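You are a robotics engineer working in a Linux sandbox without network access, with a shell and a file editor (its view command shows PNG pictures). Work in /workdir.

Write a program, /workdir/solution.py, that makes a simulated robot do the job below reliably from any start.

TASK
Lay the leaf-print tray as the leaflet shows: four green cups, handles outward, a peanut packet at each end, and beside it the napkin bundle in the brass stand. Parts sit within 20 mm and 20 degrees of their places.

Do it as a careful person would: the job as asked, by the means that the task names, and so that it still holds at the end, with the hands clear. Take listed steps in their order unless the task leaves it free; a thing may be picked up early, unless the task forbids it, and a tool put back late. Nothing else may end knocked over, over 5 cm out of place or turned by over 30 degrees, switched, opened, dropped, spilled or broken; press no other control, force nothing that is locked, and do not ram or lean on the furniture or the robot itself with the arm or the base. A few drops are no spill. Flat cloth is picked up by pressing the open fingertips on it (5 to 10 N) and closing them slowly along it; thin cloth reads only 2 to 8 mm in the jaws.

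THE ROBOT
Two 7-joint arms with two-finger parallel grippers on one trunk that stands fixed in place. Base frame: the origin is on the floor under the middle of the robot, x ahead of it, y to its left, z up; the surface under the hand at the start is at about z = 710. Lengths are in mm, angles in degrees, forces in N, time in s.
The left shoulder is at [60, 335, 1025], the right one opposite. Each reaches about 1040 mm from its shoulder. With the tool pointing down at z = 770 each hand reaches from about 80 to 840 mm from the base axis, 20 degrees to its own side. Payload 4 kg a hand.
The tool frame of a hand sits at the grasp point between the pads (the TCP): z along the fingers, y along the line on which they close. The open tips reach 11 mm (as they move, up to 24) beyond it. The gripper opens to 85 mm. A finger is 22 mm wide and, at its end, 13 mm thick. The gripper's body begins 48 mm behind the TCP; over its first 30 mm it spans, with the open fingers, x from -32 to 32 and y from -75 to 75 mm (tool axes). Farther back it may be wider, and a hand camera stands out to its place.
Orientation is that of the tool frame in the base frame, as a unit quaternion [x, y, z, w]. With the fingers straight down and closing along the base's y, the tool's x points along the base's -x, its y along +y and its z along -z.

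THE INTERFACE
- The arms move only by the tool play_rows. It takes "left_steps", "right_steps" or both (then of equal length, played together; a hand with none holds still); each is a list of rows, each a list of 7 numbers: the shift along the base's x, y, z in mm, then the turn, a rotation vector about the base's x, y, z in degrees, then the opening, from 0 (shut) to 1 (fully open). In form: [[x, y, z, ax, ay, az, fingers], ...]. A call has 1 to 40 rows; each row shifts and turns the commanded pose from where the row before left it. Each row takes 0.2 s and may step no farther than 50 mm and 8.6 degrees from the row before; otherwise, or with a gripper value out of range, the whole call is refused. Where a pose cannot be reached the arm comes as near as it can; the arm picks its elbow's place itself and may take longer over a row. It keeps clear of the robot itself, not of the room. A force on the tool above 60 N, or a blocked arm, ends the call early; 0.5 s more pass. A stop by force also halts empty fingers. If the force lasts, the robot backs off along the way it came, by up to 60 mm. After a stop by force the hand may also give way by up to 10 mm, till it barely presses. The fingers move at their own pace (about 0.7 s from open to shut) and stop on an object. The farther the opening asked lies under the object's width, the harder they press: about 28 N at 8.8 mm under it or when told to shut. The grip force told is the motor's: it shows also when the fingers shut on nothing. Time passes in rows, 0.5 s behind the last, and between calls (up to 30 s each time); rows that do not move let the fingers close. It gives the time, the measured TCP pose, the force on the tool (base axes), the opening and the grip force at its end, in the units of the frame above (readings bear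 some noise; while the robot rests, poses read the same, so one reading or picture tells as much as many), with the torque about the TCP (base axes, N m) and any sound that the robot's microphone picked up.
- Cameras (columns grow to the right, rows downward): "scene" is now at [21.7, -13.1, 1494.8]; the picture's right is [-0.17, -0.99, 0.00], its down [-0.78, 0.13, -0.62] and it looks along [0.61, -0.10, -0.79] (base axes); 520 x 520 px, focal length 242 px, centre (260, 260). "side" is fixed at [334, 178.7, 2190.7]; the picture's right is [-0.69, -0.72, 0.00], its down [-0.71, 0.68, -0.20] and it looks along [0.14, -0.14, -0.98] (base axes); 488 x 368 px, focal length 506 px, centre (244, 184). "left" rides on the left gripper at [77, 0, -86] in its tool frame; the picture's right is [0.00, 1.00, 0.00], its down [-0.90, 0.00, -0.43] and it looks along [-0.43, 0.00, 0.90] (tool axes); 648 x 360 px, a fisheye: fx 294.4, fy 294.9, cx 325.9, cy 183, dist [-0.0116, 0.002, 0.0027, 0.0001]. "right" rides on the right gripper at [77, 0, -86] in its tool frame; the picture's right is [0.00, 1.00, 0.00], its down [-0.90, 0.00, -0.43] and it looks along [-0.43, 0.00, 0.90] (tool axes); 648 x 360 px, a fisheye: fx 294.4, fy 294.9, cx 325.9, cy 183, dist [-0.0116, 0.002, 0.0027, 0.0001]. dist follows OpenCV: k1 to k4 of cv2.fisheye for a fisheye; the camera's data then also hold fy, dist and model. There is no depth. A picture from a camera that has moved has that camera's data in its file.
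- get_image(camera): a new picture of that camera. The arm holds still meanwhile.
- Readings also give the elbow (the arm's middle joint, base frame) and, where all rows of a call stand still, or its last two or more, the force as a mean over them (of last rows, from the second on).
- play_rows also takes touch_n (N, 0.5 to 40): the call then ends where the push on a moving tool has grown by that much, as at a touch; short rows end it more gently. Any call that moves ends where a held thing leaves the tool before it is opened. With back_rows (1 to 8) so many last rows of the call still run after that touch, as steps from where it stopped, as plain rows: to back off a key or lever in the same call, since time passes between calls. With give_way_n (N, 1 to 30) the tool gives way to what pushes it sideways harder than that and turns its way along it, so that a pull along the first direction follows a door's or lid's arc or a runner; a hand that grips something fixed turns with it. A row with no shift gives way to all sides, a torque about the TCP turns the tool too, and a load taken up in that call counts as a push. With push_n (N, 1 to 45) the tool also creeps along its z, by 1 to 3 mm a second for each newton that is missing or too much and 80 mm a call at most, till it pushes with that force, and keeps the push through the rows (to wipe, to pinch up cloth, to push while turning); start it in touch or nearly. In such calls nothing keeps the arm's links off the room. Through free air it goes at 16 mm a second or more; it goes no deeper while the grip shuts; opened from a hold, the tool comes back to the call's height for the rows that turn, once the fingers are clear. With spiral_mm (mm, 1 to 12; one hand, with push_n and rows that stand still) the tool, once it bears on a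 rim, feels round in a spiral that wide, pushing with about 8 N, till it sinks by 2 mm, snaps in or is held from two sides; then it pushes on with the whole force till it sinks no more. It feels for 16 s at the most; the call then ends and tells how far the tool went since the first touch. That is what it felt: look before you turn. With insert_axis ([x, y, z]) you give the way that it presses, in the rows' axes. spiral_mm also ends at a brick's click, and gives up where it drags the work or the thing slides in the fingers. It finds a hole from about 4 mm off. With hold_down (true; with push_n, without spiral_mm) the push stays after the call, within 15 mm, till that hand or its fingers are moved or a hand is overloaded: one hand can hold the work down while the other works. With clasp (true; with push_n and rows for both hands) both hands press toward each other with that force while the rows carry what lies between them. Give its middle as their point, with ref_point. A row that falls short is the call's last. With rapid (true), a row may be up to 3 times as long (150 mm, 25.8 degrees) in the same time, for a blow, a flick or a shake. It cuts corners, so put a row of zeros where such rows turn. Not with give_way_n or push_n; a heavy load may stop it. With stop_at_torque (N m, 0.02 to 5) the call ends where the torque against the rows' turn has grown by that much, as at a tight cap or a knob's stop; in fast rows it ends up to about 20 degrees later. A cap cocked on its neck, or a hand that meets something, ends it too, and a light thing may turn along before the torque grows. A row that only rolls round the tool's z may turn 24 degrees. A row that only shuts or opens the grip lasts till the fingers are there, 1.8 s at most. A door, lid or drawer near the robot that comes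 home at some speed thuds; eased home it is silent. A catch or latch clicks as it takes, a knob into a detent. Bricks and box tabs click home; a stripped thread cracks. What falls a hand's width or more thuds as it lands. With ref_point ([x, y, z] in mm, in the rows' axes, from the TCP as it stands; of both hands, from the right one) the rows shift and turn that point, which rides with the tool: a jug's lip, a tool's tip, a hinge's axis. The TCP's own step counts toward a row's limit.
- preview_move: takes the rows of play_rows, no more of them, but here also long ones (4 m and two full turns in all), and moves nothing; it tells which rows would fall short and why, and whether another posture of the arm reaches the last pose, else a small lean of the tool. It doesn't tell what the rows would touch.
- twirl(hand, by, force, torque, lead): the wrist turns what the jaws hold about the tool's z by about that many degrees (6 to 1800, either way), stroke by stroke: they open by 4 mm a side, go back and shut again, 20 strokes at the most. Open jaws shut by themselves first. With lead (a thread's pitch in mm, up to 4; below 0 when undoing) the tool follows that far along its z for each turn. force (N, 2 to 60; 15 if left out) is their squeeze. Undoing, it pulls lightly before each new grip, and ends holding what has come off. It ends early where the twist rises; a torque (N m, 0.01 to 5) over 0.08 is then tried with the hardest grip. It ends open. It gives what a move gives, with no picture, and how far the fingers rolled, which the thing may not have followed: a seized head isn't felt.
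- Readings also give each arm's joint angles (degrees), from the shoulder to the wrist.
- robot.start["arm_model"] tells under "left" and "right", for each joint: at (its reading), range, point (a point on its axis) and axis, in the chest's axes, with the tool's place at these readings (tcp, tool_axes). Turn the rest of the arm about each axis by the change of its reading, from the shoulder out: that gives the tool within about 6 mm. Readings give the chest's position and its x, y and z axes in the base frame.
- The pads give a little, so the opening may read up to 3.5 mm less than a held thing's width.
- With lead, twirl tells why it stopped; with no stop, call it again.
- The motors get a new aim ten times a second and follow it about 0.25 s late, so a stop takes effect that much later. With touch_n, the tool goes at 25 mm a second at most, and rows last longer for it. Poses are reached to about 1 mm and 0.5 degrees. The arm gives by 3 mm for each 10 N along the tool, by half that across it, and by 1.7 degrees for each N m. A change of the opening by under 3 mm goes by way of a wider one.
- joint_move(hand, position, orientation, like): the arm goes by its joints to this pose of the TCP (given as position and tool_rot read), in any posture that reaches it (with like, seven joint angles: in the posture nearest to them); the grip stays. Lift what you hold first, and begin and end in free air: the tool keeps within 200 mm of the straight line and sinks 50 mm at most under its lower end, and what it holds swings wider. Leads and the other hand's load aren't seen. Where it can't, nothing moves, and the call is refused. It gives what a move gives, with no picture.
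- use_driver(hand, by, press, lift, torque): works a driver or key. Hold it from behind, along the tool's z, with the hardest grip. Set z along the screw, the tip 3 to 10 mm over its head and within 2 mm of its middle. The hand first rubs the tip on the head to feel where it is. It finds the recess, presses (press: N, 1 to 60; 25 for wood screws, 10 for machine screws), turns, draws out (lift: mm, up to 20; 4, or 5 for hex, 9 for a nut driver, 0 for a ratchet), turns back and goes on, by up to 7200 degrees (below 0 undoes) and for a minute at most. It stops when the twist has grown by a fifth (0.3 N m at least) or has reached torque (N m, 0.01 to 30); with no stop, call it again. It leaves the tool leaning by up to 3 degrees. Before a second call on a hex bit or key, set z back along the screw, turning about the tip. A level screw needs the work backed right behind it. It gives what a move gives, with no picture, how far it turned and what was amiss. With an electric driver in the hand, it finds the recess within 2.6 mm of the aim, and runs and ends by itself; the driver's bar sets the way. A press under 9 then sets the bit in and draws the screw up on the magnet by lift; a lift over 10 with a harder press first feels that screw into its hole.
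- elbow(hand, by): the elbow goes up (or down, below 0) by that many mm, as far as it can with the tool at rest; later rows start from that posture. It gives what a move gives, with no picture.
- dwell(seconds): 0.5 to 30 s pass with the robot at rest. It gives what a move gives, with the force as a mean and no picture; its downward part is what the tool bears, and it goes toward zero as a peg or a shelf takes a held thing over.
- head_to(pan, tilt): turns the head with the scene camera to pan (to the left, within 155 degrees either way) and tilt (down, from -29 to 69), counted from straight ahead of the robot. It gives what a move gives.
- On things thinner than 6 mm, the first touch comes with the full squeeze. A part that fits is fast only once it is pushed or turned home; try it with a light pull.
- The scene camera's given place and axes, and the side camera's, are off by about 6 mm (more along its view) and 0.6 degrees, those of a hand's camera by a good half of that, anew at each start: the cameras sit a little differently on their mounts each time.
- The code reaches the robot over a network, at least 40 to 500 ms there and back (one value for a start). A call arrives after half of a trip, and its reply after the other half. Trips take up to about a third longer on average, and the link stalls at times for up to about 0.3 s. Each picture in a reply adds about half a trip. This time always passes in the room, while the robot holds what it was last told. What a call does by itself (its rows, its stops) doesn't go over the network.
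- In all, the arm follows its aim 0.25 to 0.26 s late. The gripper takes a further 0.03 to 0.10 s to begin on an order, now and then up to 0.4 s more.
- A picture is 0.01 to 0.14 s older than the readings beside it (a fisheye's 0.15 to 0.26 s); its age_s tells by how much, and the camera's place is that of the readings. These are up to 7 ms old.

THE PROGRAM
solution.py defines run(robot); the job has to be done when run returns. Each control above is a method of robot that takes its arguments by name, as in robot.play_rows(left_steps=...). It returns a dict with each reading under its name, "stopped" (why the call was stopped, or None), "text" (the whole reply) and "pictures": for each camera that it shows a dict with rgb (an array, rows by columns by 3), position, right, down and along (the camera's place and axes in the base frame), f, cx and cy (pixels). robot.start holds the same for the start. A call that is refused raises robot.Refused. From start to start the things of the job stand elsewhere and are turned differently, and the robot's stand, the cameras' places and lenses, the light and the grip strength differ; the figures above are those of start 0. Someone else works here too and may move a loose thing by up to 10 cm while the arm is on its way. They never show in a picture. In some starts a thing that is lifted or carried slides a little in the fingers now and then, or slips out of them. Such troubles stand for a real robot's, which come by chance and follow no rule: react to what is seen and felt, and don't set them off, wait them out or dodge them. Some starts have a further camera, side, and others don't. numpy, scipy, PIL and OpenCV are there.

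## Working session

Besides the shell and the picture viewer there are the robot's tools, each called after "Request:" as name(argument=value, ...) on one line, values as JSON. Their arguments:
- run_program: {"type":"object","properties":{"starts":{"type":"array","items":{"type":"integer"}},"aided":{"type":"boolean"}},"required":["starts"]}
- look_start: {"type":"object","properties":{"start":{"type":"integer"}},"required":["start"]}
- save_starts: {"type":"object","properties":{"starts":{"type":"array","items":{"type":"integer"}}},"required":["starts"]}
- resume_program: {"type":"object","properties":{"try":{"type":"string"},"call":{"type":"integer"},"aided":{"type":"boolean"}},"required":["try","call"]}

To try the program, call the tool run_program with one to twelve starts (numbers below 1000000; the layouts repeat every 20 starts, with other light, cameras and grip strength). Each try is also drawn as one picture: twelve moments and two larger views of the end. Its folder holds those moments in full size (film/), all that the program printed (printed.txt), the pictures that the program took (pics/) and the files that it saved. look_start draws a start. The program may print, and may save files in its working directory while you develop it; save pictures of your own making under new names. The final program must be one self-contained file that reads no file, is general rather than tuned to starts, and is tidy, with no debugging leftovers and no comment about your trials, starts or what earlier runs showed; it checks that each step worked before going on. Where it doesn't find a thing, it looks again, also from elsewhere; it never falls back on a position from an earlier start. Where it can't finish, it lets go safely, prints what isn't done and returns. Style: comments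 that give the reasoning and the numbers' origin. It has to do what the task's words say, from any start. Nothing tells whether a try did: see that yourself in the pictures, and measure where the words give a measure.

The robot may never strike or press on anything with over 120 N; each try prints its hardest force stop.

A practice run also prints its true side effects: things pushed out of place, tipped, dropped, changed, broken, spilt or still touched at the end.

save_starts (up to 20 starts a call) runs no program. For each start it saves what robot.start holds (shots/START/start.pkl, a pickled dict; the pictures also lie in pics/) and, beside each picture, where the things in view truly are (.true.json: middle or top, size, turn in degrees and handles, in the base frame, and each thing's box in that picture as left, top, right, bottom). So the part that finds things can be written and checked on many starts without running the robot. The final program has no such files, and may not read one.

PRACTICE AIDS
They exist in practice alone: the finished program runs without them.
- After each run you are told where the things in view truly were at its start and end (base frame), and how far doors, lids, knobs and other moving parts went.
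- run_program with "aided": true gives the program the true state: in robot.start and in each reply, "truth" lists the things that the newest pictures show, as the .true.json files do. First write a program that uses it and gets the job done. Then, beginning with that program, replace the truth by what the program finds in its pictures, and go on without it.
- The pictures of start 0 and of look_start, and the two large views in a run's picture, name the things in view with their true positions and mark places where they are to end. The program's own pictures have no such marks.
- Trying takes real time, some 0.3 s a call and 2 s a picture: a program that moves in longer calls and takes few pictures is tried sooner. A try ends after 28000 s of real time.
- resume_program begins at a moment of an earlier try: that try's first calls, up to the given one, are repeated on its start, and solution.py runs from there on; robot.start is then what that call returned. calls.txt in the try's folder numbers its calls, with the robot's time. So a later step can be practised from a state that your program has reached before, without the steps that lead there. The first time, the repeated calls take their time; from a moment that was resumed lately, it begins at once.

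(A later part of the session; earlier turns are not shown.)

```bash
cd /workdir && cat src/a_head.py src/b_shapes.py
```

```text
"""Lays the leaf-print tray as its leaflet shows: cups, stand, napkin bundle, packets.

The hand cameras find the things by fitting the outlines of small shape models to their pictures.
A planner picks a grasp that is in reach and clear of the neighbours both where a part is and where
it is to go; if there is none, the part is first set down on the board, turned as needed. After each
move the program looks again and goes on from what it sees.

Lengths are in mm, angles in degrees. A pose is a 4 x 4 matrix in the base frame.
"""
import contextlib
import functools
import itertools
import math

import cv2
import numpy as np
from scipy.optimize import least_squares
from scipy.spatial.transform import Rotation

# ----------------------------------------------------------------------------------------------
# Poses
# ----------------------------------------------------------------------------------------------

X, Y, Z = np.eye(3)


def unit(v):
    return v / (np.linalg.norm(v, axis=-1, keepdims=True) + 1e-9)


def ramp(x, zero, one):
    """Rises from 0 at `zero` to 1 at `one`."""
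    return np.clip((x - zero) / (one - zero), 0, 1)


def wrap(angle):
    return (angle + 180) % 360 - 180


def turn(rotation_vector):
    return Rotation.from_rotvec(rotation_vector, degrees=True).as_matrix()


def turn_between(a, b):
    """The rotation vector, in base axes, that turns pose a into pose b."""
    return Rotation.from_matrix(b[:3, :3] @ a[:3, :3].T).as_rotvec(degrees=True)


def pose(position=(0, 0, 0), rotation=np.eye(3)):
    T = np.eye(4)
    T[:3, :3], T[:3, 3] = rotation, position
    return T


def shifted(T, by):
    return pose(by) @ T


def apply(T, points):
    return np.asarray(points, float) @ T[:3, :3].T + T[:3, 3]


def local(T, points):
    """Base points in the frame of pose T."""
    return (points - T[:3, 3]) @ T[:3, :3]


def upright(T):
    return pose(T[:3, 3], turn(yaw_of(T) * Z))


def between(a, b, share):
    return pose(a[:3, 3] + share * (b[:3, 3] - a[:3, 3]), turn(share * turn_between(a, b)) @ a[:3, :3])


def yaw_of(T):
    return math.degrees(math.atan2(T[1, 0] - T[0, 1], T[0, 0] + T[1, 1]))


def tilt_of(T):
    return math.degrees(math.acos(np.clip(T[2, 2], -1, 1)))


def fallen(T):
    return tilt_of(T) > 45


def gap(a, b):
    """How far apart two poses are: distance and angle."""
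    return np.linalg.norm(a[:3, 3] - b[:3, 3]), np.linalg.norm(turn_between(a, b))


def grid(xs, ys, zs):
    return np.array(list(itertools.product(xs, ys, zs)), float)


def circle(radius, z):
    a = np.radians(np.arange(0, 360, 10))
    return np.c_[radius * np.cos(a), radius * np.sin(a), np.full(len(a), z)]


# ----------------------------------------------------------------------------------------------
# The things. Sizes are measured on the things themselves. Each has its origin in the middle of
# its underside, z up.
# ----------------------------------------------------------------------------------------------

TABLE_Z = 710        # given with the robot; parts are set down by touch, so it need not be exact
BOARD_TOP = 8        # the board's thickness
TRAY_FLOOR = 3       # the tray's floor above its foot, which stands on a 1 mm placemat

# Middle line of a cup's handle, a 6 mm tube on the cup's +x side.
HANDLE = np.array([(29, 0, 51), (35, 0, 52), (40, 0, 50), (44, 0, 46), (46, 0, 38), (45, 0, 30),
                   (41, 0, 24), (35, 0, 19), (28, 0, 17)], float)


def arch(y):
    """Edge of one of the stand's two plates: half an ellipse on the 3 mm base."""
    a = np.radians(np.arange(0, 181, 12))
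    return np.c_[66 * np.cos(a), np.full(len(a), y), 3 + 65 * np.sin(a)]


def rounded(half_x, half_y, radius, z):
    ring = circle(radius, z)
    return ring + np.sign(ring + 1e-6) * (half_x - radius, half_y - radius, 0)


# How a thing looks: convex patches (colour, corner points, normal if it shows from one side only).
# Later patches cover earlier ones.
LOOKS = {
    'cup': [('green', np.r_[circle(26, 3), circle(27.5, 58)], None),
            ('white', circle(29.8, 63), Z), ('white', circle(25, 0), -Z)],
    'packet': [('red', np.r_[grid((-57.5, 57.5), (-27, 27), (9.5,)),
                             grid((-36, 36), (-17, 17), (1, 18))], None),
               ('white', np.r_[grid((7, 42), (-26.5, 26.5), (10,)),
                               grid((7, 42), (-14, 14), (17,))], Z)],
    'stand': [('brass', grid((-66, 66), (-19, 19), (0, 3)), None),
              ('brass', np.r_[arch(-12), arch(-9.5)], None),
              ('brass', np.r_[arch(12), arch(9.5)], None)],
    'bundle': [('white', grid((-57.5, 57.5), (-7.5, 7.5), (0, 105)), None),
               ('green', grid((-14, 14), (-7.5, 7.5), (105,)), Z),
               ('green', grid((-14, 14), (7.5,), (0, 105)), Y),
               ('green', grid((-14, 14), (-7.5,), (0, 105)), -Y)],
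    'tray': [('print', rounded(97.5, 172.5, 60, 14.5), None)],
    'board': [('wood', grid((-95, 95), (-265, 265), (BOARD_TOP - 1.5,)), None)],
}
CORNERS = {kind: np.concatenate([p[1] for p in patches]) for kind, patches in LOOKS.items()}
MIDDLE = {kind: (p.min(0) + p.max(0)) / 2 for kind, p in CORNERS.items()}

FLAT = ('tray', 'board')

# The room a thing takes: boxes (lowest corner, highest corner, radius of the upright edges).
SOLIDS = {
    # A handle's direction is seen to some 5 degrees only, so its box is wider than the handle.
    'cup': [((-29, -29, 0), (29, 29, 63), 29), ((25, -8, 14), (51, 8, 57), 0)],
    'packet': [((-57.5, -27, 0), (57.5, 27, 19), 0)],
    'stand': [((-66, -19, 0), (66, 19, 3), 0)] + [
        ((-x, -12, 0), (x, 12, z), 0) for x, z in ((65, 26), (57, 46), (42, 60), (23, 68))],
    'bundle': [((-57.5, -7.5, 0), (57.5, 7.5, 105), 0)],
    # The rails on the board that hold the bundle.
    'board': [((-42, -2, 0), (42, 32, 34), 0)],
    # The hands have no business beyond the placemat's left end, where the 239 mm leaflet leans back
    # on its easel, nor among the tea things farther out on the right.
    'tray': [((x, 222, 0), (300, 650, z), 0) for x, z in ((0, 90), (50, 170), (95, 245))] + [
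        ((-30, -800, 0), (400, -410, 130), 0)],
}


def plan_distance(points, half, radius):
    """How far points lie outside a rounded rectangle about the origin, seen from above."""
    x, y = abs(points[..., 0]) - half[0] + radius, abs(points[..., 1]) - half[1] + radius
    return np.hypot(np.maximum(x, 0), np.maximum(y, 0)) + np.minimum(np.maximum(x, y), 0) - radius


def off_tray(tray, points):
    """How far points lie outside the tray's rim, seen from above."""
    return plan_distance(local(tray.T, points), (97.5, 172.5), 60)


class Thing:
    def __init__(self, kind, T, quality=0.0):
        self.kind, self.T, self.quality = kind, T, quality
        self.handle_known = False

    @property
    def middle(self):
        return apply(self.T, MIDDLE[self.kind])

    @property
    def corners(self):
        return apply(self.T, CORNERS[self.kind])

    def distance(self, points):
        """How far points lie outside the thing; negative inside it."""
        points, least = local(self.T, points), np.inf
        for low, high, radius in SOLIDS[self.kind]:
            p, half = points - np.add(low, high) / 2, np.subtract(high, low) / 2
            side, top = plan_distance(p, half, radius), abs(p[..., 2]) - half[2]
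            least = np.minimum(least, np.hypot(np.maximum(side, 0), np.maximum(top, 0))
                               + np.minimum(np.maximum(side, top), 0))
        return least

    def __repr__(self):
        x, y, z = self.T[:3, 3]
        return (f'{self.kind} at ({x:.0f}, {y:.0f}, {z:.0f}), turned {yaw_of(self.T):.0f}, '
                f'leaning {tilt_of(self.T):.0f}')


# ----------------------------------------------------------------------------------------------
# The hand's shape, in tool axes
# ----------------------------------------------------------------------------------------------

FULL_OPENING = 85
CAMERA = np.array([77., 0, -86])   # the hand camera's place
CAMERA_LEAN = 25.5                 # it looks back at the fingers by this angle


def tip_reach(opening):
    """How far the fingertips reach beyond the TCP: they swing on 57.5 mm links, from 11 to 24."""
    return math.sqrt(57.5 ** 2 - (opening / 2 - 5.5) ** 2) - 33


def finger_blocks(opening):
    """Convex blocks, each given by its corners, that hold the fingers and their links.

    The sizes come from touching a known edge with the hand at several openings. The first two
    blocks are the fingers themselves.
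    """
    y, z = opening / 2, tip_reach(opening)
    link_z = -1.5 - 0.22 * opening - 0.0018 * opening ** 2
    one = [grid((-11, 11), (y, y + 13), (z - 37, z)),                # the finger
           grid((-19, 19), (y + 1, y + 17), (z - 52, z - 37)),       # its knuckle
           np.stack([grid((-19, 19), (5, 21), (-80,)),               # the inner link
                     grid((-19, 19), (y + 1, y + 16), (z - 42,))], 1).reshape(-1, 3),
           grid((-6, 6), (y + 17, y + 37.5), (-93, link_z))]         # the outer link
    return [block * (1, side, 1) for block in one for side in (1, -1)]


BODY_BLOCKS = [grid((-32, 32), (-24, 24), (-62, -48)),      # palm
               grid((-32, 32), (-42, 42), (-82, -62)),
               grid((-54, 40), (-42, 42), (-142, -82)),     # motor
               grid((40, 98), (-22, 22), (-125, -80)),      # camera
               grid((40, 82), (-46, 46), (-165, -138)),     # its bracket
               grid((-42, 42), (-42, 42), (-300, -142))]    # wrist


def skin(block, spacing):
    """Points all over the faces of a block that is given by its eight corners."""
    corners = block.reshape(2, 2, 2, 3)
    sizes = [np.linalg.norm(np.diff(corners, axis=axis), axis=-1).max() for axis in range(3)]
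    shares = grid(*(np.linspace(0, 1, math.ceil(size / spacing) + 1) for size in sizes))
    shares = shares[(shares % 1 == 0).any(1)]
    weights = np.stack([1 - shares, shares], -1)
    return np.einsum('ni,nj,nk,ijkl->nl', weights[:, 0], weights[:, 1], weights[:, 2], corners)


@functools.cache
def hand_points(opening, with_fingers=True):
    """Points on a hand that is open by so much."""
    return np.concatenate([skin(block, 10) for block in finger_blocks(opening)[0 if with_fingers else 2:]]
                          + [skin(block, 20) for block in BODY_BLOCKS])


@functools.cache
def part_points(kind):
    """Points on a part."""
    points = [skin(grid(*zip(low, high)), 10) for low, high, radius in SOLIDS[kind] if not radius]
    points += [circle(radius, z) for low, high, radius in SOLIDS[kind] if radius
               for z in np.linspace(low[2], high[2], 5)]
    return np.concatenate(points)
```

```bash
cd /workdir && cat src/e_plan.py
```

```text
# ----------------------------------------------------------------------------------------------
# Planning
# ----------------------------------------------------------------------------------------------

SAFE_Z = TABLE_Z + 215   # a joint move may sink 50 mm; from here it stays well over the bundle
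LEAST_ROOM = 2           # round the hand; a close look places a part about this well
SLIDE = 22               # a part that slides down by 15 mm and turns 7 degrees hangs so much lower
# The stand waits so close beside the bundle that a hand round both its plates would hit the bundle.
# It is taken by one plate, with a 13 mm finger in the middle of its 19 mm slot.
GRIP_WIDTH = {'cup': 58, 'packet': 54, 'stand': 2.5, 'bundle': 15}
# How far the fingers may be open round each part, the narrowest first.
OPENINGS = {'cup': range(68, 83, 2), 'packet': range(64, 79, 2), 'stand': [9], 'bundle': range(25, 40, 2)}


@functools.cache
def grasps(kind):
    """The tool poses, in a part's own frame, that can hold it, and a cost for each.

    Steep, deep and central grasps cost least; the others are there for far places, which the hand
    reaches only when it leans, and for narrow ones.
    """
    width, pitches = GRIP_WIDTH[kind], (-15, 0, 12, 24, 33, 42, 50, 58)
    # Each contact: a point between the pads, how far the fingertips pass it, and the cost of that.
    if kind == 'cup':
        contacts = [((0, 0, 59), depth, cost) for depth, cost in ((24, 0), (16, 0.3))]
        pitches += (68, 77)   # for one that lies on its side
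    elif kind == 'packet':
        contacts = [((x, 0, z), None, (x / 36) ** 2 / 2 + cost) for x in (-36, -24, -12, 0, 12, 24, 36)
                    for z, cost in ((2.5, 0), (5.5, 1))]
    elif kind == 'stand':
        contacts = [((x, y, 3 + 65 * math.sqrt(1 - (x / 66) ** 2)), depth, (x / 30) ** 2 + cost)
                    for x in (-24, -12, 0, 12, 24) for y in (-10.75, 10.75)
                    for depth, cost in ((28, 0), (21, 0.4))]
    else:
        contacts = [((x, 0, 105), 28, (x / 30) ** 2) for x in (-30, -15, 0, 15)]
    tools, costs = [], []
    for bearing, pitch, (point, depth, cost) in itertools.product(
            range(0, 360, 15 if kind == 'cup' else 180), pitches, contacts):
        axes = pointing(bearing, pitch)
        if depth is None:   # on a flat packet the point is the pads' lowest corner
            tcp = point + 11 * np.sign(pitch) * axes[:, 0] - tip_reach(width) * axes[:, 2]
        else:
            tcp = point + (depth - tip_reach(width)) * axes[:, 2]
        tools.append(pose(tcp, axes))
        costs.append(cost + (pitch / 60) ** 2 / 2)
    # A lying cup can also be taken by its two ends, to lay it down where it is easier to stand up.
    for bearing, roll in itertools.product(range(0, 360, 15) if kind == 'cup' else (), (90, -90)):
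        axes = pointing(bearing, 90) @ turn(roll * Z)
        tools.append(pose(31.5 * Z + (2 - tip_reach(63)) * axes[:, 2], axes))
        costs.append(1)
    tools, costs = np.array(tools), np.array(costs)
    own = Thing(kind, pose()).distance(carried(tools, hand_points(OPENINGS[kind][0], kind != 'stand'))).min(1)
    return tools[own > 2], costs[own > 2]


@functools.cache
def presses(kind):
    """The tool poses, in a part's own frame, with the shut fingertips on its top, and a cost for each."""
    top, tools, costs = SOLIDS[kind][0][1][2] * Z, [], []
    for bearing, pitch in itertools.product(range(0, 360, 45), (0, 15, 30, 45)):
        axes = pointing(bearing, pitch)
        tools.append(pose(top + 11 * np.sign(pitch) * axes[:, 0] - tip_reach(0) * axes[:, 2], axes))
        costs.append((pitch / 60) ** 2)
    return np.array(tools), np.array(costs)


def carried(poses, points):
    """The same points at each of several poses."""
    return points @ np.swapaxes(poses[:, :3, :3], 1, 2) + poses[:, None, :3, 3]


def at_height(tools, z):
    tools = tools.copy()
    tools[..., 2, 3] = z
    return tools


def sampled(way):
    """Poses along a way, about 15 mm or degrees apart."""
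    return np.array([between(a, b, share) for a, b in zip(way, way[1:])
                     for share in np.linspace(0, 1, 2 + int(max(gap(a, b)) / 15))])


class Scene:
    """What is known of the table."""

    def __init__(self):
        self.tray = self.board = None
        self.parts = []

    @property
    def things(self):
        return [thing for thing in (self.tray, self.board, *self.parts) if thing]

    def of_kind(self, kind):
        return [part for part in self.parts if part.kind == kind]

    @contextlib.contextmanager
    def without(self, part):
        """Leaves a part out of the scene for a while."""
        self.parts.remove(part)
        try:
            yield
        finally:
            self.parts.append(part)

    def in_stand(self, bundle):
        """Whether the bundle stands in the stand's slot, down on its base and near its middle."""
        offsets = [local(stand.T, bundle.T[:3, 3]) - 3 * Z for stand in self.of_kind('stand')]
        return tilt_of(bundle.T) < 12 and any((abs(offset) < (12, 7, 7)).all() for offset in offsets)

    def ground(self, points):
        """The height of the table, the board or the tray under each point."""
        board = plan_distance(local(self.board.T, points), (95, 265), 0)
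        tray = off_tray(self.tray, points)
        # The tray's floor curves up over its last 23 mm to a rim 14 mm higher.
        return TABLE_Z + np.maximum(BOARD_TOP * ramp(board, 3, 1),
                                    (1 + TRAY_FLOOR + 14 * ramp(tray, -23, 0) ** 1.5) * ramp(tray, 4, 2))

    def room(self, points, without, ground=4):
        """The least distance of each row of points from all things but those in `without`.

        Heights are known better than places, so height over the ground counts `ground` times.
        """
        least = np.full(points.shape[:-1], 99.0)
        low = points[..., 2] < TABLE_Z + 50
        if ground:
            least[low] = ground * (points[low][:, 2] - self.ground(points[low]))
        for thing in self.things:
            near = points[..., 2] < TABLE_Z + 30 + max(high[2] for _, high, _ in SOLIDS[thing.kind])
            if thing.kind != 'tray':
                near &= abs(points[..., 0] - thing.T[0, 3]) < 140
                near &= abs(points[..., 1] - thing.T[1, 3]) < 140
            if thing not in without:
                least[near] = np.minimum(least[near], thing.distance(points[near]))
        return least.min(-1)

    def hand_room(self, part, tools, opening=None):
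        """The room round a hand at each of several poses: open, and shut on the part."""
        points = np.r_[hand_points(opening or OPENINGS[part.kind][0]), *finger_blocks(GRIP_WIDTH[part.kind])]
        return self.room(carried(tools, points), [part])

    def resting(self, kind, T):
        """Pose T, moved up or down till the part rests on the ground."""
        points = apply(T, part_points(kind))
        return shifted(T, Z * (self.ground(points) - points[:, 2]).max())

    def free_spots(self, part):
        """The roomiest places on the board to set a part down."""
        # They keep 50 mm from the board's edge and 70 mm from each other.
        spots = apply(self.board.T, grid(range(-45, 46, 15), range(-210, 211, 15), (BOARD_TOP,)))
        room = self.room(spots[:, None] + 10 * Z, [part], ground=0)
        worth = np.minimum(room, 95) - 0.05 * np.linalg.norm(spots - part.T[:3, 3], axis=1)
        while worth.max() > 25:
            spot = spots[worth.argmax()]
            yield spot
            worth[np.linalg.norm(spots - spot, axis=1) < 70] = 0


class Move:
    """One pick and place, or one slide: which hand takes the part how, and where it leaves it."""

    def __init__(self, part, start, goal, hand, grasp, posture, cost):
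        self.part, self.start, self.goal, self.hand = part, start, goal, hand
        self.grasp, self.posture, self.cost = grasp, posture, cost
        self.slides = False
        self.trail = []   # the tool's poses so far with the part in the air


def cheapest(moves):
    return min(filter(None, moves), key=lambda move: move.cost, default=None)


class Planner:
    """Finds moves. The hand comes and goes straight up and down, so only its lowest poses can be tight."""

    def __init__(self, scene, hand_costs):
        self.scene, self.hand_costs = scene, hand_costs
        self.failed = []   # moves that did not work out
        self.least_room = LEAST_ROOM

    def tightness(self, part, T, wanted=True):
        """A cost for each grasp of a part at pose T, infinite if the hand has too little room."""
        tools = T @ grasps(part.kind)[0]
        # The hand leans by 66 degrees at most, but by 80 to stand up a part that has fallen over.
        wanted = wanted & (tools[:, 2, 2] < (-0.17 if fallen(part.T) else -0.4))
        room = np.full(len(tools), -99.0)
        room[wanted] = self.scene.hand_room(part, tools[wanted])
        # Room over 12 mm costs nothing; the least allowed costs as much as a strained arm.
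        return np.where(room > self.least_room, 3 * (np.maximum(12 - room, 0) / 10) ** 2, np.inf)

    def is_free(self, part, T, margin):
        """Whether a part would have room at pose T. The stand and the bundle belong together."""
        without = [part] + (self.scene.of_kind('stand') if part.kind == 'bundle' else [])
        return self.scene.room(apply(T, part_points(part.kind)), without, ground=0) > margin

    def move(self, part, start, goal, costs, holds=grasps):
        """The best move from start to goal, given what each hold costs at the two ends."""
        tools, own_costs = holds(part.kind)
        indices = np.flatnonzero(np.isfinite(costs))
        # Near a half turn, a slightly corrected start would send the hand round the other way.
        if not len(indices) or gap(start, goal)[1] > 170:
            return None
        way = [start] + [shifted(between(start, goal, s), 90 * Z) for s in np.linspace(0, 1, 7)] + [goal]
        paths = np.array(way) @ tools[indices, None]
        paths = np.concatenate([at_height(paths[:, :1], SAFE_Z), paths, at_height(paths[:, -1:], SAFE_Z)], 1)
        moves = []
        for hand, hand_cost in self.hand_costs.items():
            total, posture = strain(hand, paths)
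            total += hand_cost + (costs + own_costs)[indices]
            for old in self.failed:   # a grasp that has failed here gives way to any decent other one
                if old.hand == hand and old.part.kind == part.kind and gap(old.start, start)[0] < 15:
                    unlike = np.linalg.norm(tools[indices, :3, :3] - old.grasp[:3, :3], axis=(1, 2))
                    total += 2 * (unlike < 0.1)
            best = total.argmin()
            if np.isfinite(total[best]):
                moves.append(Move(part, start, goal, hand, tools[indices[best]], posture[best], total[best]))
        return cheapest(moves)

    def plan(self, parts, goals):
        """The first move of the best way to bring one of the parts to one of the goals (pose, cost)."""
        plans = []
        for part in parts:
            pick = self.tightness(part, part.T)
            ends = [(T, cost + self.tightness(part, T)) for T, cost in goals if self.is_free(part, T, 3)]
            plans.append((part, pick, ends))
        best = cheapest(self.move(part, part.T, T, pick + end)
                        for part, pick, ends in plans for T, end in ends)
        # A second grasp costs as much as a rather tight or strained direct move.
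        if not best or best.cost > 4.5:
            best = cheapest([best] + [self.regrasp(*plan) for plan in plans])
        return best

    def stops(self, part):
        """For each free spot, the poses in which a part could be set down there."""
        if part.kind == 'bundle':   # it stands safely only between its rails
            yield [self.scene.board.T @ pose((0, 15, BOARD_TOP), turn(yaw * Z)) for yaw in (0, 180)]
            return
        for spot in itertools.islice(self.scene.free_spots(part), 4):
            poses = (pose(spot, turn(yaw * Z)) for yaw in range(0, 360, 20))
            yield [T for T in poses if self.is_free(part, T, 15)]

    def regrasp(self, part, pick, ends):
        """The best move to a stop on the board from which the part can go on to a goal."""
        ends = sorted(ends, key=lambda end: np.min(end[1]))[:4]
        wanted = np.isfinite([pick] + [end for _, end in ends]).any(0)
        best = None
        for poses in self.stops(part) if ends else ():
            for stop in poses:
                there = self.tightness(part, stop, wanted)
                first = self.move(part, part.T, stop, pick + there)
                second = first and cheapest(self.move(part, stop, T, there + end) for T, end in ends)
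                if second:
                    first.cost += second.cost + 2
                    best = cheapest([best, first])
            if best and best.cost < 5:
                break
        return best

    def nearest_move(self, part, poses):
        """The best move that takes a part to any one of some poses."""
        pick = self.tightness(part, part.T)
        return cheapest(self.move(part, part.T, T, pick + self.tightness(part, T, np.isfinite(pick)))
                        for T in poses)

    def aside(self, part):
        """The best move that takes a part out of the way."""
        stops = itertools.chain(*self.stops(part))
        return self.nearest_move(part, [T for T in stops if gap(T, part.T)[0] > 70])   # a cup's width away

    def stand_up(self, cup):
        """The best move that stands a lying cup on the board, or else lays it there so that it can be."""
        standing = list(itertools.chain(*self.stops(cup)))
        move = self.nearest_move(cup, standing)
        if move:
            return move
        # Lying on its wall and its handle, the cup's axis is 86 degrees off upright and the handle
        # 34 degrees below level. With the axis across the arm, a roll of the wrist stands it up.
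        turns = [turn(yaw * Z) @ turn(86 * X) @ turn(roll * Z)
                 for yaw in (-60, -30, 0, 180, 210, 240) for roll in (-34, 214)]
        lying = [self.scene.resting('cup', pose(spot, rotation) @ pose(-MIDDLE['cup']))
                 for spot in itertools.islice(self.scene.free_spots(cup), 3) for rotation in turns]
        moves = filter(None, (self.nearest_move(cup, [T]) for T in lying if self.is_free(cup, T, 15)))
        for move in sorted(moves, key=lambda move: move.cost):
            with self.scene.without(cup):
                if self.nearest_move(Thing('cup', move.goal), standing):
                    return move
        return None

    def slide(self, packet):
        """The best move that slides a packet to where it is easy to grasp, if it is not there now.

        The pads have to get under its seams, 9.5 mm up. Beside the 8 mm board one of them cannot,
        and where the packet leans sideways off the board's edge the lower one barely does.
        """
        def pick(T):
            return self.move(packet, T, T, self.tightness(packet, T))

        scene, tools, moves = self.scene, presses('packet')[0], []
        tries = sum(old.slides and gap(old.start, packet.T)[0] < 15 for old in self.failed)
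        leans = abs(packet.T[2, 1]) > math.sin(math.radians(6))
        # Higher up it lies on another part, which the push could upset.
        if tries > 1 or packet.T[2, 3] > TABLE_Z + 18 or not leans and pick(packet.T):
            return None
        for length, bearing in itertools.product((30, 50), range(0, 360, 30)):
            goal = shifted(packet.T, turn(bearing * Z) @ X * length)
            end = scene.resting('packet', upright(goal))
            # It goes to level ground, not uphill, and not toward the table's edge close behind the board.
            if (np.ptp(scene.ground(apply(end, part_points('packet')))) < 2 and end[2, 3] < goal[2, 3] + 2
                    and local(scene.board.T, end[:3, 3])[0] > -70 and self.is_free(packet, end, 3)
                    and self.is_free(packet, between(packet.T, end, 0.5), 0)):
                room = np.min([scene.room(carried(T @ tools, hand_points(0)), [packet])
                               for T in (packet.T, end)], 0)
                move = self.move(packet, packet.T, goal, np.where(room > 5, 0, np.inf), presses)
                then = move and pick(end)
                if then:
                    move.slides, move.cost = True, move.cost + then.cost + length / 100
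                    moves.append(move)
        return cheapest(moves)

    def routes(self, move):
        """Ways for a part, seen from above: straight, or along the lane between the board and the tray.

        The lane is entered squarely, or aslant where its far end is out of reach.
        """
        yield [move.start, move.goal]
        tray = upright(self.scene.tray.T)
        start, goal = local(tray, np.array([move.start[:3, 3], move.goal[:3, 3]]))
        # The tray ends at -98 and the board begins near -190.
        for slant, x in itertools.product((0, 0.5), (-170, -155, -185, -140)):
            points = np.array([start, (x, *(start + slant * (goal - start))[1:]), (x, *goal[1:]), goal])
            gone = np.r_[0, np.cumsum(np.linalg.norm(np.diff(points, axis=0), axis=1))]
            yield [pose(apply(tray, point), between(move.start, move.goal, share)[:3, :3])
                   for point, share in zip(points, gone / gone[-1])]

    def way_over_things(self, part, route):
        """For how many mm a route leads a part's middle over other things or within a finger of them."""
        points = at_height(sampled(route), TABLE_Z + 25)[:, :3, 3]
        over = self.scene.room(points[1:, None], [part], ground=0) < 13
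        return over @ np.linalg.norm(np.diff(points, axis=0), axis=1)

    def carry(self, move):
        """The tool's way from over the start to over the goal.

        A part may slip out, so it goes as low as it can, and round things rather than over them:
        a millimetre of way over something counts as much as one of height. It may also slide down
        in the fingers, and must then still pass with 8 mm to spare.
        """
        hand, load = hand_points(GRIP_WIDTH[move.part.kind]), local(move.grasp, part_points(move.part.kind))
        ways = []
        for route in self.routes(move):
            over = self.way_over_things(move.part, route)
            ways += [(height + over, at_height(np.array(route), TABLE_Z + height) @ move.grasp)
                     for height in range(45, 176, 10)]
        best, most = None, -np.inf
        for _, way in sorted(ways, key=lambda option: option[0]):
            tools = sampled(way)
            # The straight way is known to be in reach.
            if len(way) == 2 or np.isfinite(strain(move.hand, tools[None])[0][0]):
                points = [carried(tools, np.r_[hand, load]), carried(tools, load) - SLIDE * Z]
                room = self.scene.room(np.concatenate(points, 1), [move.part]).min()
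                if room > most:
                    best, most = list(way), room
            if most > 8:
                break
        return best


# The places (x, y, turn), measured on the leaflet's picture from above, in the tray's frame: x across
# the tray, away from the robot, and y along it, to the left. The steps come in the leaflet's order,
# the far cups first so that the hand need not reach over the near ones.
STEPS = [('cup', [(39, 39, 0), (39, -39, 0)]),
         ('cup', [(-39, 39, 180), (-39, -39, 180)]),
         ('stand', [(0, -264, 0)]),
         ('bundle', [(0, -264, 0)]),
         ('packet', [(0, 112, 0), (0, -112, 0)])]


def place_pose(scene, kind, place):
    x, y, yaw = place
    return scene.resting(kind, upright(scene.tray.T) @ pose((x, y, 0), turn(yaw * Z)))


def goals_for(scene, kind, place):
    """The poses (pose, cost) in which a part may be let go at a place."""
    if kind == 'bundle':
        stand = scene.of_kind('stand')[0]
        return [(upright(stand.T) @ pose(3 * Z, turn(yaw * Z)), 0) for yaw in (0, 180)]
    # Cups and packets go 3 and 2 mm farther out than drawn, which leaves the fingers room between them.
    spread = {'cup': (3, 0, 0), 'packet': (0, 2, 0), 'stand': (0, 0, 0)}[kind]
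    T = place_pose(scene, kind, place + np.sign(place) * spread)
    if kind == 'stand':
        return [(T @ pose(rotation=turn(yaw * Z)), 0) for yaw in (0, 180)]
    if kind == 'packet':
        # The hand's outer links stand out over the cups. Tipping the packet a little away from
        # them lifts the links clear; let go, it settles by a few millimetres.
        poses = [shifted(scene.resting(kind, T @ pose(rotation=turn(-np.sign(place[1]) * tip * X))), lift * Z)
                 for tip, lift in ((0, 0), (8, 2), (15, 3), (15, 7), (21, 5), (21, 10))]
        return [(goal, (goal[2, 3] - T[2, 3]) / 10) for goal in poses]
    return [(T, 0)]
```

```bash
cd /workdir && cat src/f_job.py
```

```text
# ----------------------------------------------------------------------------------------------
# The job
# ----------------------------------------------------------------------------------------------

PARTS = {'bundle': 1, 'cup': 4, 'stand': 1, 'packet': 2}   # the tallest first: they hide the others
MOST_MOVES = 36            # eight parts, a second grasp for every other one, and all that three times
HOVER_Z = TABLE_Z + 150    # at this height the open fingers are over everything

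# Looks at the table, in the tray's frame: the point looked at, the camera's offset from it and the
# hand's bearing. The first four differ widely in bearing, which the calibration needs; the others
# cover the strip between the tray and the robot.
TRAY_LOOKS = [((0, 20), (-40, 20, 370), 15), ((0, -180), (-120, -60, 370), 10),
              ((0, 0), (-150, -60, 350), 80), ((-30, 0), (-140, 0, 350), -55)]
BOARD_LOOKS = [((-290, 240), (-60, -30, 400), 15), ((-300, 30), (-60, -40, 400), 10),
               ((-300, -170), (-60, 0, 400), 0)]
# Where something is missing, the same is seen from other sides and the area is widened.
OTHER_LOOKS = [((-280, 330), (-20, 20, 380), 45), ((-330, 100), (40, 0, 380), 50),
               ((-330, -250), (40, 0, 380), -30), ((-100, -300), (-60, -60, 380), -10),
               ((0, 60), (-40, 0, 370), 30)]


class Setback(Exception):
    """Something is not as expected. The program then looks again and goes on from what it sees."""


def viewpoint(hand, point, offset, bearing):
    """A tool pose in reach from which the camera, about at point + offset, looks at the point."""
    tools, costs = [], []
    for shift in grid(range(-120, 121, 40), (-80, 0, 80), (-30, 0, 30)):
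        for change in range(-45, 46, 15):
            ahead = -(offset + shift) @ turn((bearing + change) * Z)
            # The point goes 10 degrees above the picture's middle, away from the fingers.
            pitch = math.degrees(math.atan2(ahead[0], -ahead[2])) + CAMERA_LEAN - 10
            axes = pointing(bearing + change, pitch)
            tools.append(pose(point + offset + shift - axes @ CAMERA, axes))
            costs.append(np.linalg.norm(shift) / 60 + abs(change) / 20)
    tools = np.array(tools)
    return tools[np.argmin(costs + strain(hand, tools[:, None])[0] + 99 * (tools[:, 2, 3] < SAFE_Z + 30))]


def hovering(tool):
    return at_height(tool, max(HOVER_Z, tool[2, 3] + 60))


def updated(known, seen):
    """The pose to go on with. Pictures err by up to 2.5 mm; the hand sets parts down more exactly."""
    return known if max(gap(known, seen)) < 3 else seen


def miss(kind, T, place):
    """How far a pose is from a place, in mm or degrees, whichever is more."""
    yaw = wrap(yaw_of(T) - yaw_of(place))
    if kind != 'cup':   # the other parts are the same either way round
        yaw = wrap(2 * yaw) / 2
    return max(np.linalg.norm(apply(T, MIDDLE[kind]) - apply(place, MIDDLE[kind])), abs(yaw), tilt_of(T))


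class Job:
    def __init__(self, robot):
        self.robot, self.arms, self.scene = robot, Arms(robot), Scene()
        # The left hand costs extra, as its camera must first be calibrated and the right one parked.
        self.planner = Planner(self.scene, {'right': 0, 'left': 1})
        self.white, self.mount_error = {}, {}   # for each hand's camera
        self.moves_made = []                    # the kind of part in each
        self.stubborn = set()                   # the kinds that have proved hard to place

    # -- Getting about ---------------------------------------------------------------------------

    def rise(self, hand):
        tool = self.arms.tool(hand)
        if tool[2, 3] < SAFE_Z - 10:
            self.arms.go(hand, at_height(tool, SAFE_Z))

    def park(self, hand):
        """Takes a hand high up on its own side. Returns whether it is there."""
        rest = pose((380, 520 * SIDES[hand], 1020), pointing(0, 10))
        self.rise(hand)
        return gap(self.arms.tool(hand), rest)[0] < 20 or self.swing(hand, rest)

    def swing(self, hand, target, posture=None):
        """A joint move; where the arm finds no way, it goes by way of an easy pose high before it."""
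        if self.arms.swing(hand, target, posture):
            return True
        return (self.arms.swing(hand, pose((560, 250 * SIDES[hand], 1020), pointing(0, 15)))
                and self.arms.swing(hand, target, posture))

    def travel(self, hand, target, posture=None):
        """Takes an empty hand to a pose above everything, with the other hand out of its way."""
        self.park('left' if hand == 'right' else 'right')
        self.rise(hand)
        return self.swing(hand, target, posture)

    # -- Looking ---------------------------------------------------------------------------------

    def picture(self, hand):
        picture = self.robot.get_image(camera=hand)['pictures'][hand]
        if hand not in self.white:
            self.white[hand] = white_of(picture['rgb'])
        return View(picture, self.white[hand], self.mount_error.get(hand, np.zeros(6)),
                    self.arms.tool(hand), self.arms.width(hand))

    def look(self, hand, frame, looks):
        views = []
        for point, offset, bearing in looks:
            point, offset = apply(frame, (*point, 0)), frame[:3, :3] @ offset
            self.travel(hand, viewpoint(hand, point, offset, bearing + yaw_of(frame)))
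            self.arms.set_fingers(hand, FULL_OPENING)   # the arm also settles meanwhile
            views.append(self.picture(hand))
        return views

    def find_tray(self):
        """Looks over the table for the tray: straight ahead, then to either side.

        The table beside the placemat can match its outline too, but is not green. The leaves cover
        0.6 of the tray's floor, and glare may hide half of them.
        """
        for y in (-100, 150, -350):
            views = self.look('right', pose((750, y, TABLE_Z)), [((0, 0), (-170, -30, 440), 10)])
            for guess in itertools.islice(guesses('tray', views, (750, y)), 3):
                tray = refine(guess, views, ())
                floor = plan_points(tray.T[:2, 3], (70, 140), 5, TABLE_Z + TRAY_FLOOR)
                if tray.quality > SEEN and plan_of(views, ['green'], floor)['green'].mean() > 0.3:
                    return tray
            self.white.clear()   # the placemat may not have been in that picture
        return None

    def look_at_tray(self, hand):
        """Takes the looks at the tray. The first time, they also calibrate that hand's camera."""
        if hand in self.mount_error:
            return self.look(hand, upright(self.scene.tray.T), TRAY_LOOKS[:2])
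        side = -SIDES[hand]
        views = self.look(hand, upright(self.scene.tray.T),
                          [((x, y * side), (dx, dy * side, dz), bearing * side)
                           for (x, y), (dx, dy, dz), bearing in TRAY_LOOKS])
        error = calibrate(views, self.scene.tray)
        if error is not None:
            self.mount_error[hand] = error
        return views

    def search(self, kind, count, views, others):
        """The things of one kind in a set of views: first where they were, then by their colours."""
        def tries():
            centre = apply(self.scene.tray.T, (-170, 0, 0))[:2]
            yield from (thing for thing in self.scene.things if thing.kind == kind and not fallen(thing.T))
            yield from itertools.islice(guesses(kind, views, centre), 2 * count + 2)
            if kind == 'cup' and len(found) < count:
                yield from itertools.islice(lying_cups(views, centre, others + found), 3)
            for raised in (20, 40, 60):   # a packet that slips out may land on the rails or the cups
                if kind == 'packet' and len(found) < count:
                    yield from itertools.islice(guesses(kind, views, centre, raised), count + 1)

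        found = []
        for guess in tries():
            # Others move a thing by 100 mm at most, so what looks like the tray farther off is not it.
            if kind == 'tray' and (found or self.moves_made) and gap(guess.T, self.scene.tray.T)[0] > 130:
                continue
            # A cup that stands half off the board leans by 9 degrees or more.
            may_lean = kind == 'cup' and off_tray(self.scene.tray, guess.middle) > 0
            thing, least = refine(guess, views, others, may_lean), SEEN
            if guess in self.scene.parts and gap(thing.T, guess.T)[0] < 6:   # within two looks' errors
                thing.handle_known, least = guess.handle_known, STILL_SEEN
                thing.T = updated(guess.T, thing.T)
            # Two things cannot be in the same place; the better match stays.
            rivals = [other for other in found if other.distance(thing.middle) < 8 or kind in FLAT]
            if thing.quality > max([least] + [rival.quality + 0.03 for rival in rivals]):
                found = [other for other in found if other not in rivals] + [thing]
            if sum(thing.quality > SEEN + 0.05 for thing in found) >= count:
                break
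        return sorted(found, key=lambda thing: -thing.quality)[:count]

    def recognise(self, views):
        """Finds the parts, the tray and the board in a set of views. Returns whether all are there."""
        scene, parts, complete = self.scene, [], True
        for kind, count in PARTS.items():
            parts += self.search(kind, count, views, parts)
        for kind in FLAT:
            known, found = getattr(scene, kind), self.search(kind, 1, views, parts)
            # Once parts hide the tray's far rim its outline errs by up to 8 mm, so the pose that it
            # had while empty is kept unless it has clearly been moved.
            if found and not (self.moves_made and np.less(gap(known.T, found[0].T), (12, 3)).all()):
                setattr(scene, kind, found[0])
            complete &= bool(found)
        scene.parts = parts
        for part in parts if scene.board else ():
            if part.kind == 'cup':
                find_handle(part, views, parts)
                complete &= part.handle_known
            resting = scene.resting(part.kind, part.T)
            if part.kind != 'bundle' and gap(resting, part.T)[0] < 4 and tilt_of(part.T) < 1:
                part.T = resting
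        return complete and len(parts) == sum(PARTS.values())

    def survey(self, thorough):
        """Looks at the whole table anew, and from more sides if told to or if something is missing."""
        tray = upright(self.scene.tray.T)
        views = self.look_at_tray('right') + self.look('right', tray, BOARD_LOOKS)
        looks = list(OTHER_LOOKS) if not self.recognise(views) or thorough else []
        for part in self.scene.parts:
            if fallen(part.T):   # a lying cup's two ends look alike from above
                looks += [(local(tray, part.middle)[:2], turn(bearing * Z) @ (-240, 0, 360), bearing)
                          for bearing in (-70, 0, 70)]
        if looks:
            self.recognise(views + self.look('right', tray, looks))

    def check_surroundings(self, view, place, part):
        """Makes sure that the things within the hand's sweep round a place are where they were.

        One is judged only if about half of its outline can show in the view.
        """
        for thing in self.scene.things:
            near = np.linalg.norm(thing.middle[:2] - place[:2, 3]) < 170 and thing is not part
            if near and match(thing, view, view.clear_for(thing, self.scene.parts))[0] > 0.45:
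                seen = fit(thing, [view], self.scene.parts, (2, 2, 0.2, 0.2, 0.2, 2), 4)
                if seen.quality < SEEN / 2 or gap(seen.T, thing.T)[0] > 7:
                    raise Setback(f'the {thing.kind} is not where it was')

    def locate(self, part, view, doubt):
        """Corrects where a resting part is, from a close view."""
        seen = fit(part, [view], self.scene.parts, (doubt, doubt, 0.2, 0.3, 0.3, doubt), 2 * doubt)
        if seen.quality < STILL_SEEN:
            raise Setback(f'the {part.kind} is not where it should be')
        part.T = updated(part.T, seen.T)
        if part.kind == 'cup':
            find_handle(part, [view], self.scene.parts)

    # -- Handling --------------------------------------------------------------------------------

    def roomy_opening(self, part, tool, openings):
        """The widest of the openings that costs the hand no room that it needs."""
        rooms = [self.scene.hand_room(part, tool[None], opening)[0] for opening in openings]
        return max(opening for opening, room in zip(openings, rooms) if room > min(rooms[0] - 0.5, 8))

    def holds(self, move):
        # The pads give by up to 3.5 mm, and a cup's or packet's width varies as much along it.
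        return self.arms.holding and abs(self.arms.width(move.hand) - GRIP_WIDTH[move.part.kind]) < 7

    def check_grip(self, move):
        if not self.holds(move):
            move.part.handle_known = False
            raise Setback(f'no hold of the {move.part.kind}')

    def descend(self, hand, target, into_slot, near_enough):
        """Feels its way down to a pose. Returns that pose, or None if something is in the way.

        What goes into the stand's slot has only 2 to 3 mm a side. If it comes down on a plate
        instead, it is tried again a little to either side.
        """
        arms = self.arms
        for aside in (0, 2.5, -2.5, 5, -5) if into_slot else (0,):
            aim = target @ pose(aside * Y)
            if aside:
                lifted = shifted(arms.tool(hand), 5 * Z)
                arms.go(hand, lifted, at_height(aim, lifted[2, 3]), step=5)
            stopped = arms.feel(hand, aim, 3, 4)   # 3 N is light, yet clear of the force reading's noise
            if not stopped or 'left the tool' in stopped or gap(arms.tool(hand), aim)[0] < near_enough:
                return aim
        return None

    def approach(self, move, way):
        """Takes the hand over the part for a close look. Returns the pose in which to take hold of it."""
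        arms, hand, part = self.arms, move.hand, move.part
        tool = move.start @ move.grasp
        if not (self.travel(hand, at_height(tool, SAFE_Z), move.posture)
                and arms.can_follow(hand, [tool, *way, move.goal @ move.grasp])):
            raise Setback('the arm cannot follow the plan')
        arms.opening[hand] = FULL_OPENING
        arms.go(hand, hovering(tool))
        view = self.picture(hand)
        self.locate(part, view, 3)
        self.check_surroundings(view, part.T, part)
        if max(gap(part.T, move.start)) > 9:   # the plan may not hold for more than that
            raise Setback(f'the {part.kind} has moved')
        move.start = part.T
        return move.start @ move.grasp

    def slide(self, move):
        """Draws a part along under the shut fingertips, whose pads cling better than the table does."""
        arms, hand, part = self.arms, move.hand, move.part
        tool = self.approach(move, [])
        arms.set_fingers(hand, 0)
        arms.go(hand, shifted(tool, 30 * Z))
        early = arms.feel(hand, shifted(tool, 7 * Z), 3, 4)   # then slowly, as in setting down
        if early or not arms.feel(hand, shifted(tool, -8 * Z), 2.5, 1.2):
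            raise Setback(f'the {part.kind} is not as high as it looked')
        arms.play(hand, rows_between(tool, move.goal @ move.grasp, 0, 3), push_n=4)
        arms.go(hand, hovering(arms.tool(hand)), step=12)
        arms.set_fingers(hand, FULL_OPENING)
        part.T = self.scene.resting(part.kind, upright(move.goal))
        self.locate(part, self.picture(hand), 8)

    def pick(self, move):
        arms, hand, part = self.arms, move.hand, move.part
        tool = self.approach(move, self.planner.carry(move))
        # The fingers slide down along the part's sides, also where it leans.
        up = unit(Z - tool[2, 1] * tool[:3, 1])
        arms.opening[hand] = self.roomy_opening(part, tool, OPENINGS[part.kind])
        arms.go(hand, shifted(tool, 45 * up))
        if self.descend(hand, tool, part.kind == 'stand', 3) is None:
            raise Setback(f'the hand met something on its way to the {part.kind}')
        # The fingers press hardest from 9 mm under a part's width.
        arms.set_fingers(hand, GRIP_WIDTH[part.kind] - 14)
        arms.holding = True
        self.check_grip(move)

    def move_load(self, move, target, step):
        stopped = self.arms.go(move.hand, target, step=step)
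        self.check_grip(move)
        if stopped or max(gap(self.arms.tool(move.hand), target)) > 5:
            raise Setback(f'the {move.part.kind} was stopped on its way')
        move.trail.append(target)
        move.part.T = target @ np.linalg.inv(move.grasp)

    def carry(self, move):
        """Lifts the part and takes it over its goal.

        From there the part hides the goal, so the hand halts 90 mm short of it for a look.
        """
        *way, over = self.planner.carry(move)
        self.move_load(move, way[0], 15)
        for target in way[1:] + [between(over, way[-1], 90 / max(gap(over, way[-1])[0], 90))]:
            self.move_load(move, target, 30)
        view = self.picture(move.hand)
        self.check_surroundings(view, move.goal, move.part)
        for stand in self.scene.of_kind('stand'):
            if move.part.kind == 'bundle' and gap(stand.T, move.goal)[0] < 10:
                self.locate(stand, view, 3)
                move.goal = min((T for T, _ in goals_for(self.scene, 'bundle', None)),
                                key=lambda T: gap(T, move.goal)[1])
        self.move_load(move, at_height(move.goal @ move.grasp, over[2, 3]), 20)

    def lower(self, move):
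        """Lowers the part onto its goal by touch. Returns whether it got there.

        It may have slid in the fingers and so land early. But if the bundle stops 26 mm over the
        board, that may be the top of a rail.
        """
        arms, hand, kind = self.arms, move.hand, move.part.kind
        in_rails = kind == 'bundle' and self.scene.board.distance(move.goal[:3, 3] + 5 * Z) < 0
        early = SLIDE if in_rails else SLIDE + 10
        near = self.descend(hand, shifted(move.goal @ move.grasp, 7 * Z), kind == 'bundle', early - 7)
        if near is not None and not arms.readings['stopped']:
            # The last stretch goes at 6 mm/s: the arm stops 0.25 s late and gives 3 mm for each 10 N.
            tipped = kind == 'packet' and tilt_of(move.goal) > 5
            arms.feel(hand, shifted(near, (-7 if tipped else -15) * Z), 2.5, 1.2)
        return near is not None

    def let_go(self, move):
        arms, hand, part = self.arms, move.hand, move.part
        stays = part.kind == 'bundle' or fallen(move.goal)
        part.T = move.goal if stays else self.scene.resting(part.kind, upright(move.goal))
        arms.set_fingers(hand, self.roomy_opening(part, arms.tool(hand), OPENINGS[part.kind][:4]))
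        arms.holding = False
        arms.go(hand, hovering(arms.tool(hand)), step=12)
        arms.set_fingers(hand, FULL_OPENING)

    def set_down(self, move):
        part = move.part
        landed = self.lower(move)
        self.check_grip(move)
        if not landed:
            raise Setback(f'the {part.kind} met something above its place')
        self.let_go(move)
        self.locate(part, self.picture(move.hand), 5)

    def give_up(self, move):
        """Frees the hand. A part that is still held goes back the way it came and is set down there."""
        arms, hand = self.arms, move.hand
        if self.holds(move):
            if move.trail:
                arms.go(hand, at_height(arms.tool(hand), move.trail[0][2, 3]), *move.trail[::-1], step=20)
            move.goal = move.start
            self.lower(move)
            self.let_go(move)
        elif arms.opening[hand] < GRIP_WIDTH[move.part.kind]:
            # Wide open, the fingers could hit a neighbour.
            arms.set_fingers(hand, arms.width(hand) + 7)
        arms.holding = False

    def make(self, move):
        try:
            if move.hand not in self.mount_error:
                self.look_at_tray(move.hand)
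            for action in [self.slide] if move.slides else [self.pick, self.carry, self.set_down]:
                action(move)
        except Exception:
            self.planner.failed.append(move)
            self.give_up(move)
            raise

    # -- The whole -------------------------------------------------------------------------------

    def open_steps(self):
        """The steps that are not done, and the parts that are not in place.

        Each step comes as its kind, its empty places and the parts that may be moved for it: those
        that are not in the places of this step or an earlier one.
        20 mm and 20 degrees are allowed, and the looks at part and tray together err by up to 5. A
        part that is off by more than 12 is set right; where that proves hard, 15 will do.
        """
        steps, loose = [], list(self.scene.parts)
        for kind, places in STEPS:
            tolerance, empty = 15 if kind in self.stubborn else 12, []
            for place in places:
                T = place_pose(self.scene, kind, place)
                there = [part for part in loose if part.kind == kind and (
                    self.scene.in_stand(part) if kind == 'bundle' else miss(kind, part.T, T) < tolerance)]
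                if there:
                    loose.remove(there[0])
                else:
                    empty.append(place)
            if empty:
                steps.append((kind, empty, list(loose)))
        return steps, loose

    def move_for(self, step, loose):
        """A move that takes a step further: with one of its parts, or with one that is in the way."""
        (kind, places, movable), scene, planner = step, self.scene, self.planner
        parts = [part for part in loose if part.kind == kind]
        if not parts or kind == 'bundle' and not scene.of_kind('stand'):
            return None
        for bundle in scene.of_kind('bundle'):
            if kind == 'stand' and scene.in_stand(bundle):
                return planner.aside(bundle)
        # The right hand does most, so a left place is best filled before the one to its right.
        goals = [(T, cost + 1.5 * (kind == 'cup' and place != places[0])) for place in places
                 for T, cost in goals_for(scene, kind, place)]

        def attempt():
            lying = [part for part in parts if kind == 'cup' and fallen(part.T)]
            return (cheapest(map(planner.stand_up, lying))
                    or kind == 'packet' and cheapest(map(planner.slide, parts))
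                    or planner.plan([part for part in parts if not fallen(part.T)], goals))

        move = attempt()
        for other in movable:
            spots = [part.middle for part in parts if part is not other] + [T[:3, 3] for T, _ in goals]
            if not move and other.distance(np.array(spots)).min() < 90:
                with scene.without(other):
                    in_the_way = attempt()
                if in_the_way and in_the_way.part is not other:
                    move = planner.aside(other)
        return move

    def next_move(self, steps, loose):
        for step in steps:
            # As a last resort the hand may brush a neighbour; it goes down by touch anyway.
            for least_room in (LEAST_ROOM, -1):
                self.planner.least_room = least_room
                move = self.move_for(step, loose)
                if move:
                    return move
        return None

    def do_step(self, skipping):
        """Places the parts of the first kind that is not done; if `skipping`, of the first that can be."""
        steps, loose = self.open_steps()
        kind = steps[0][0]
        while steps and steps[0][0] == kind and len(self.moves_made) < MOST_MOVES:
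            move = self.next_move(steps if skipping else steps[:1], loose)
            if not move or self.moves_made.count(kind) > 2 * PARTS[kind]:
                self.stubborn.add(kind)
            if not move:
                return
            self.moves_made.append(move.part.kind)
            self.make(move)
            steps, loose = self.open_steps()

    def lay_tray(self):
        """Goes through the steps. A look over the whole table checks each, and follows any setback."""
        self.scene.tray = self.find_tray()
        idle = 0   # rounds in a row in which no move was found
        while self.scene.tray and idle < 3:
            self.survey(thorough=idle > 0)
            if self.scene.board and not self.open_steps()[0] or len(self.moves_made) >= MOST_MOVES:
                return
            moves_before = len(self.moves_made)
            try:
                if self.scene.board:
                    self.do_step(skipping=idle > 0)
            except (Setback, self.robot.Refused) as setback:
                print('Looking again:', setback)
            idle = idle + 1 if len(self.moves_made) == moves_before else 0

    def undone(self):
        """What is left to do, in words."""
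        if not self.scene.tray or not self.scene.board:
            return [f'everything, as the {"board" if self.scene.tray else "tray"} was not found']
        missing = [kind for kind, places, _ in self.open_steps()[0] for _ in places]
        return [f'{missing.count(kind)} of {PARTS[kind]} {kind}(s) not in place'
                for kind in dict.fromkeys(missing)]


def run(robot):
    job = Job(robot)
    try:
        job.lay_tray()
    except Exception as error:   # a part that was in the hand has been set down by now
        print('Stopped by an error:', repr(error))
    for hand in SIDES:
        job.park(hand)
    undone = job.undone()
    print('Not done: ' + '; '.join(undone) if undone else 'The tray is laid.')
```

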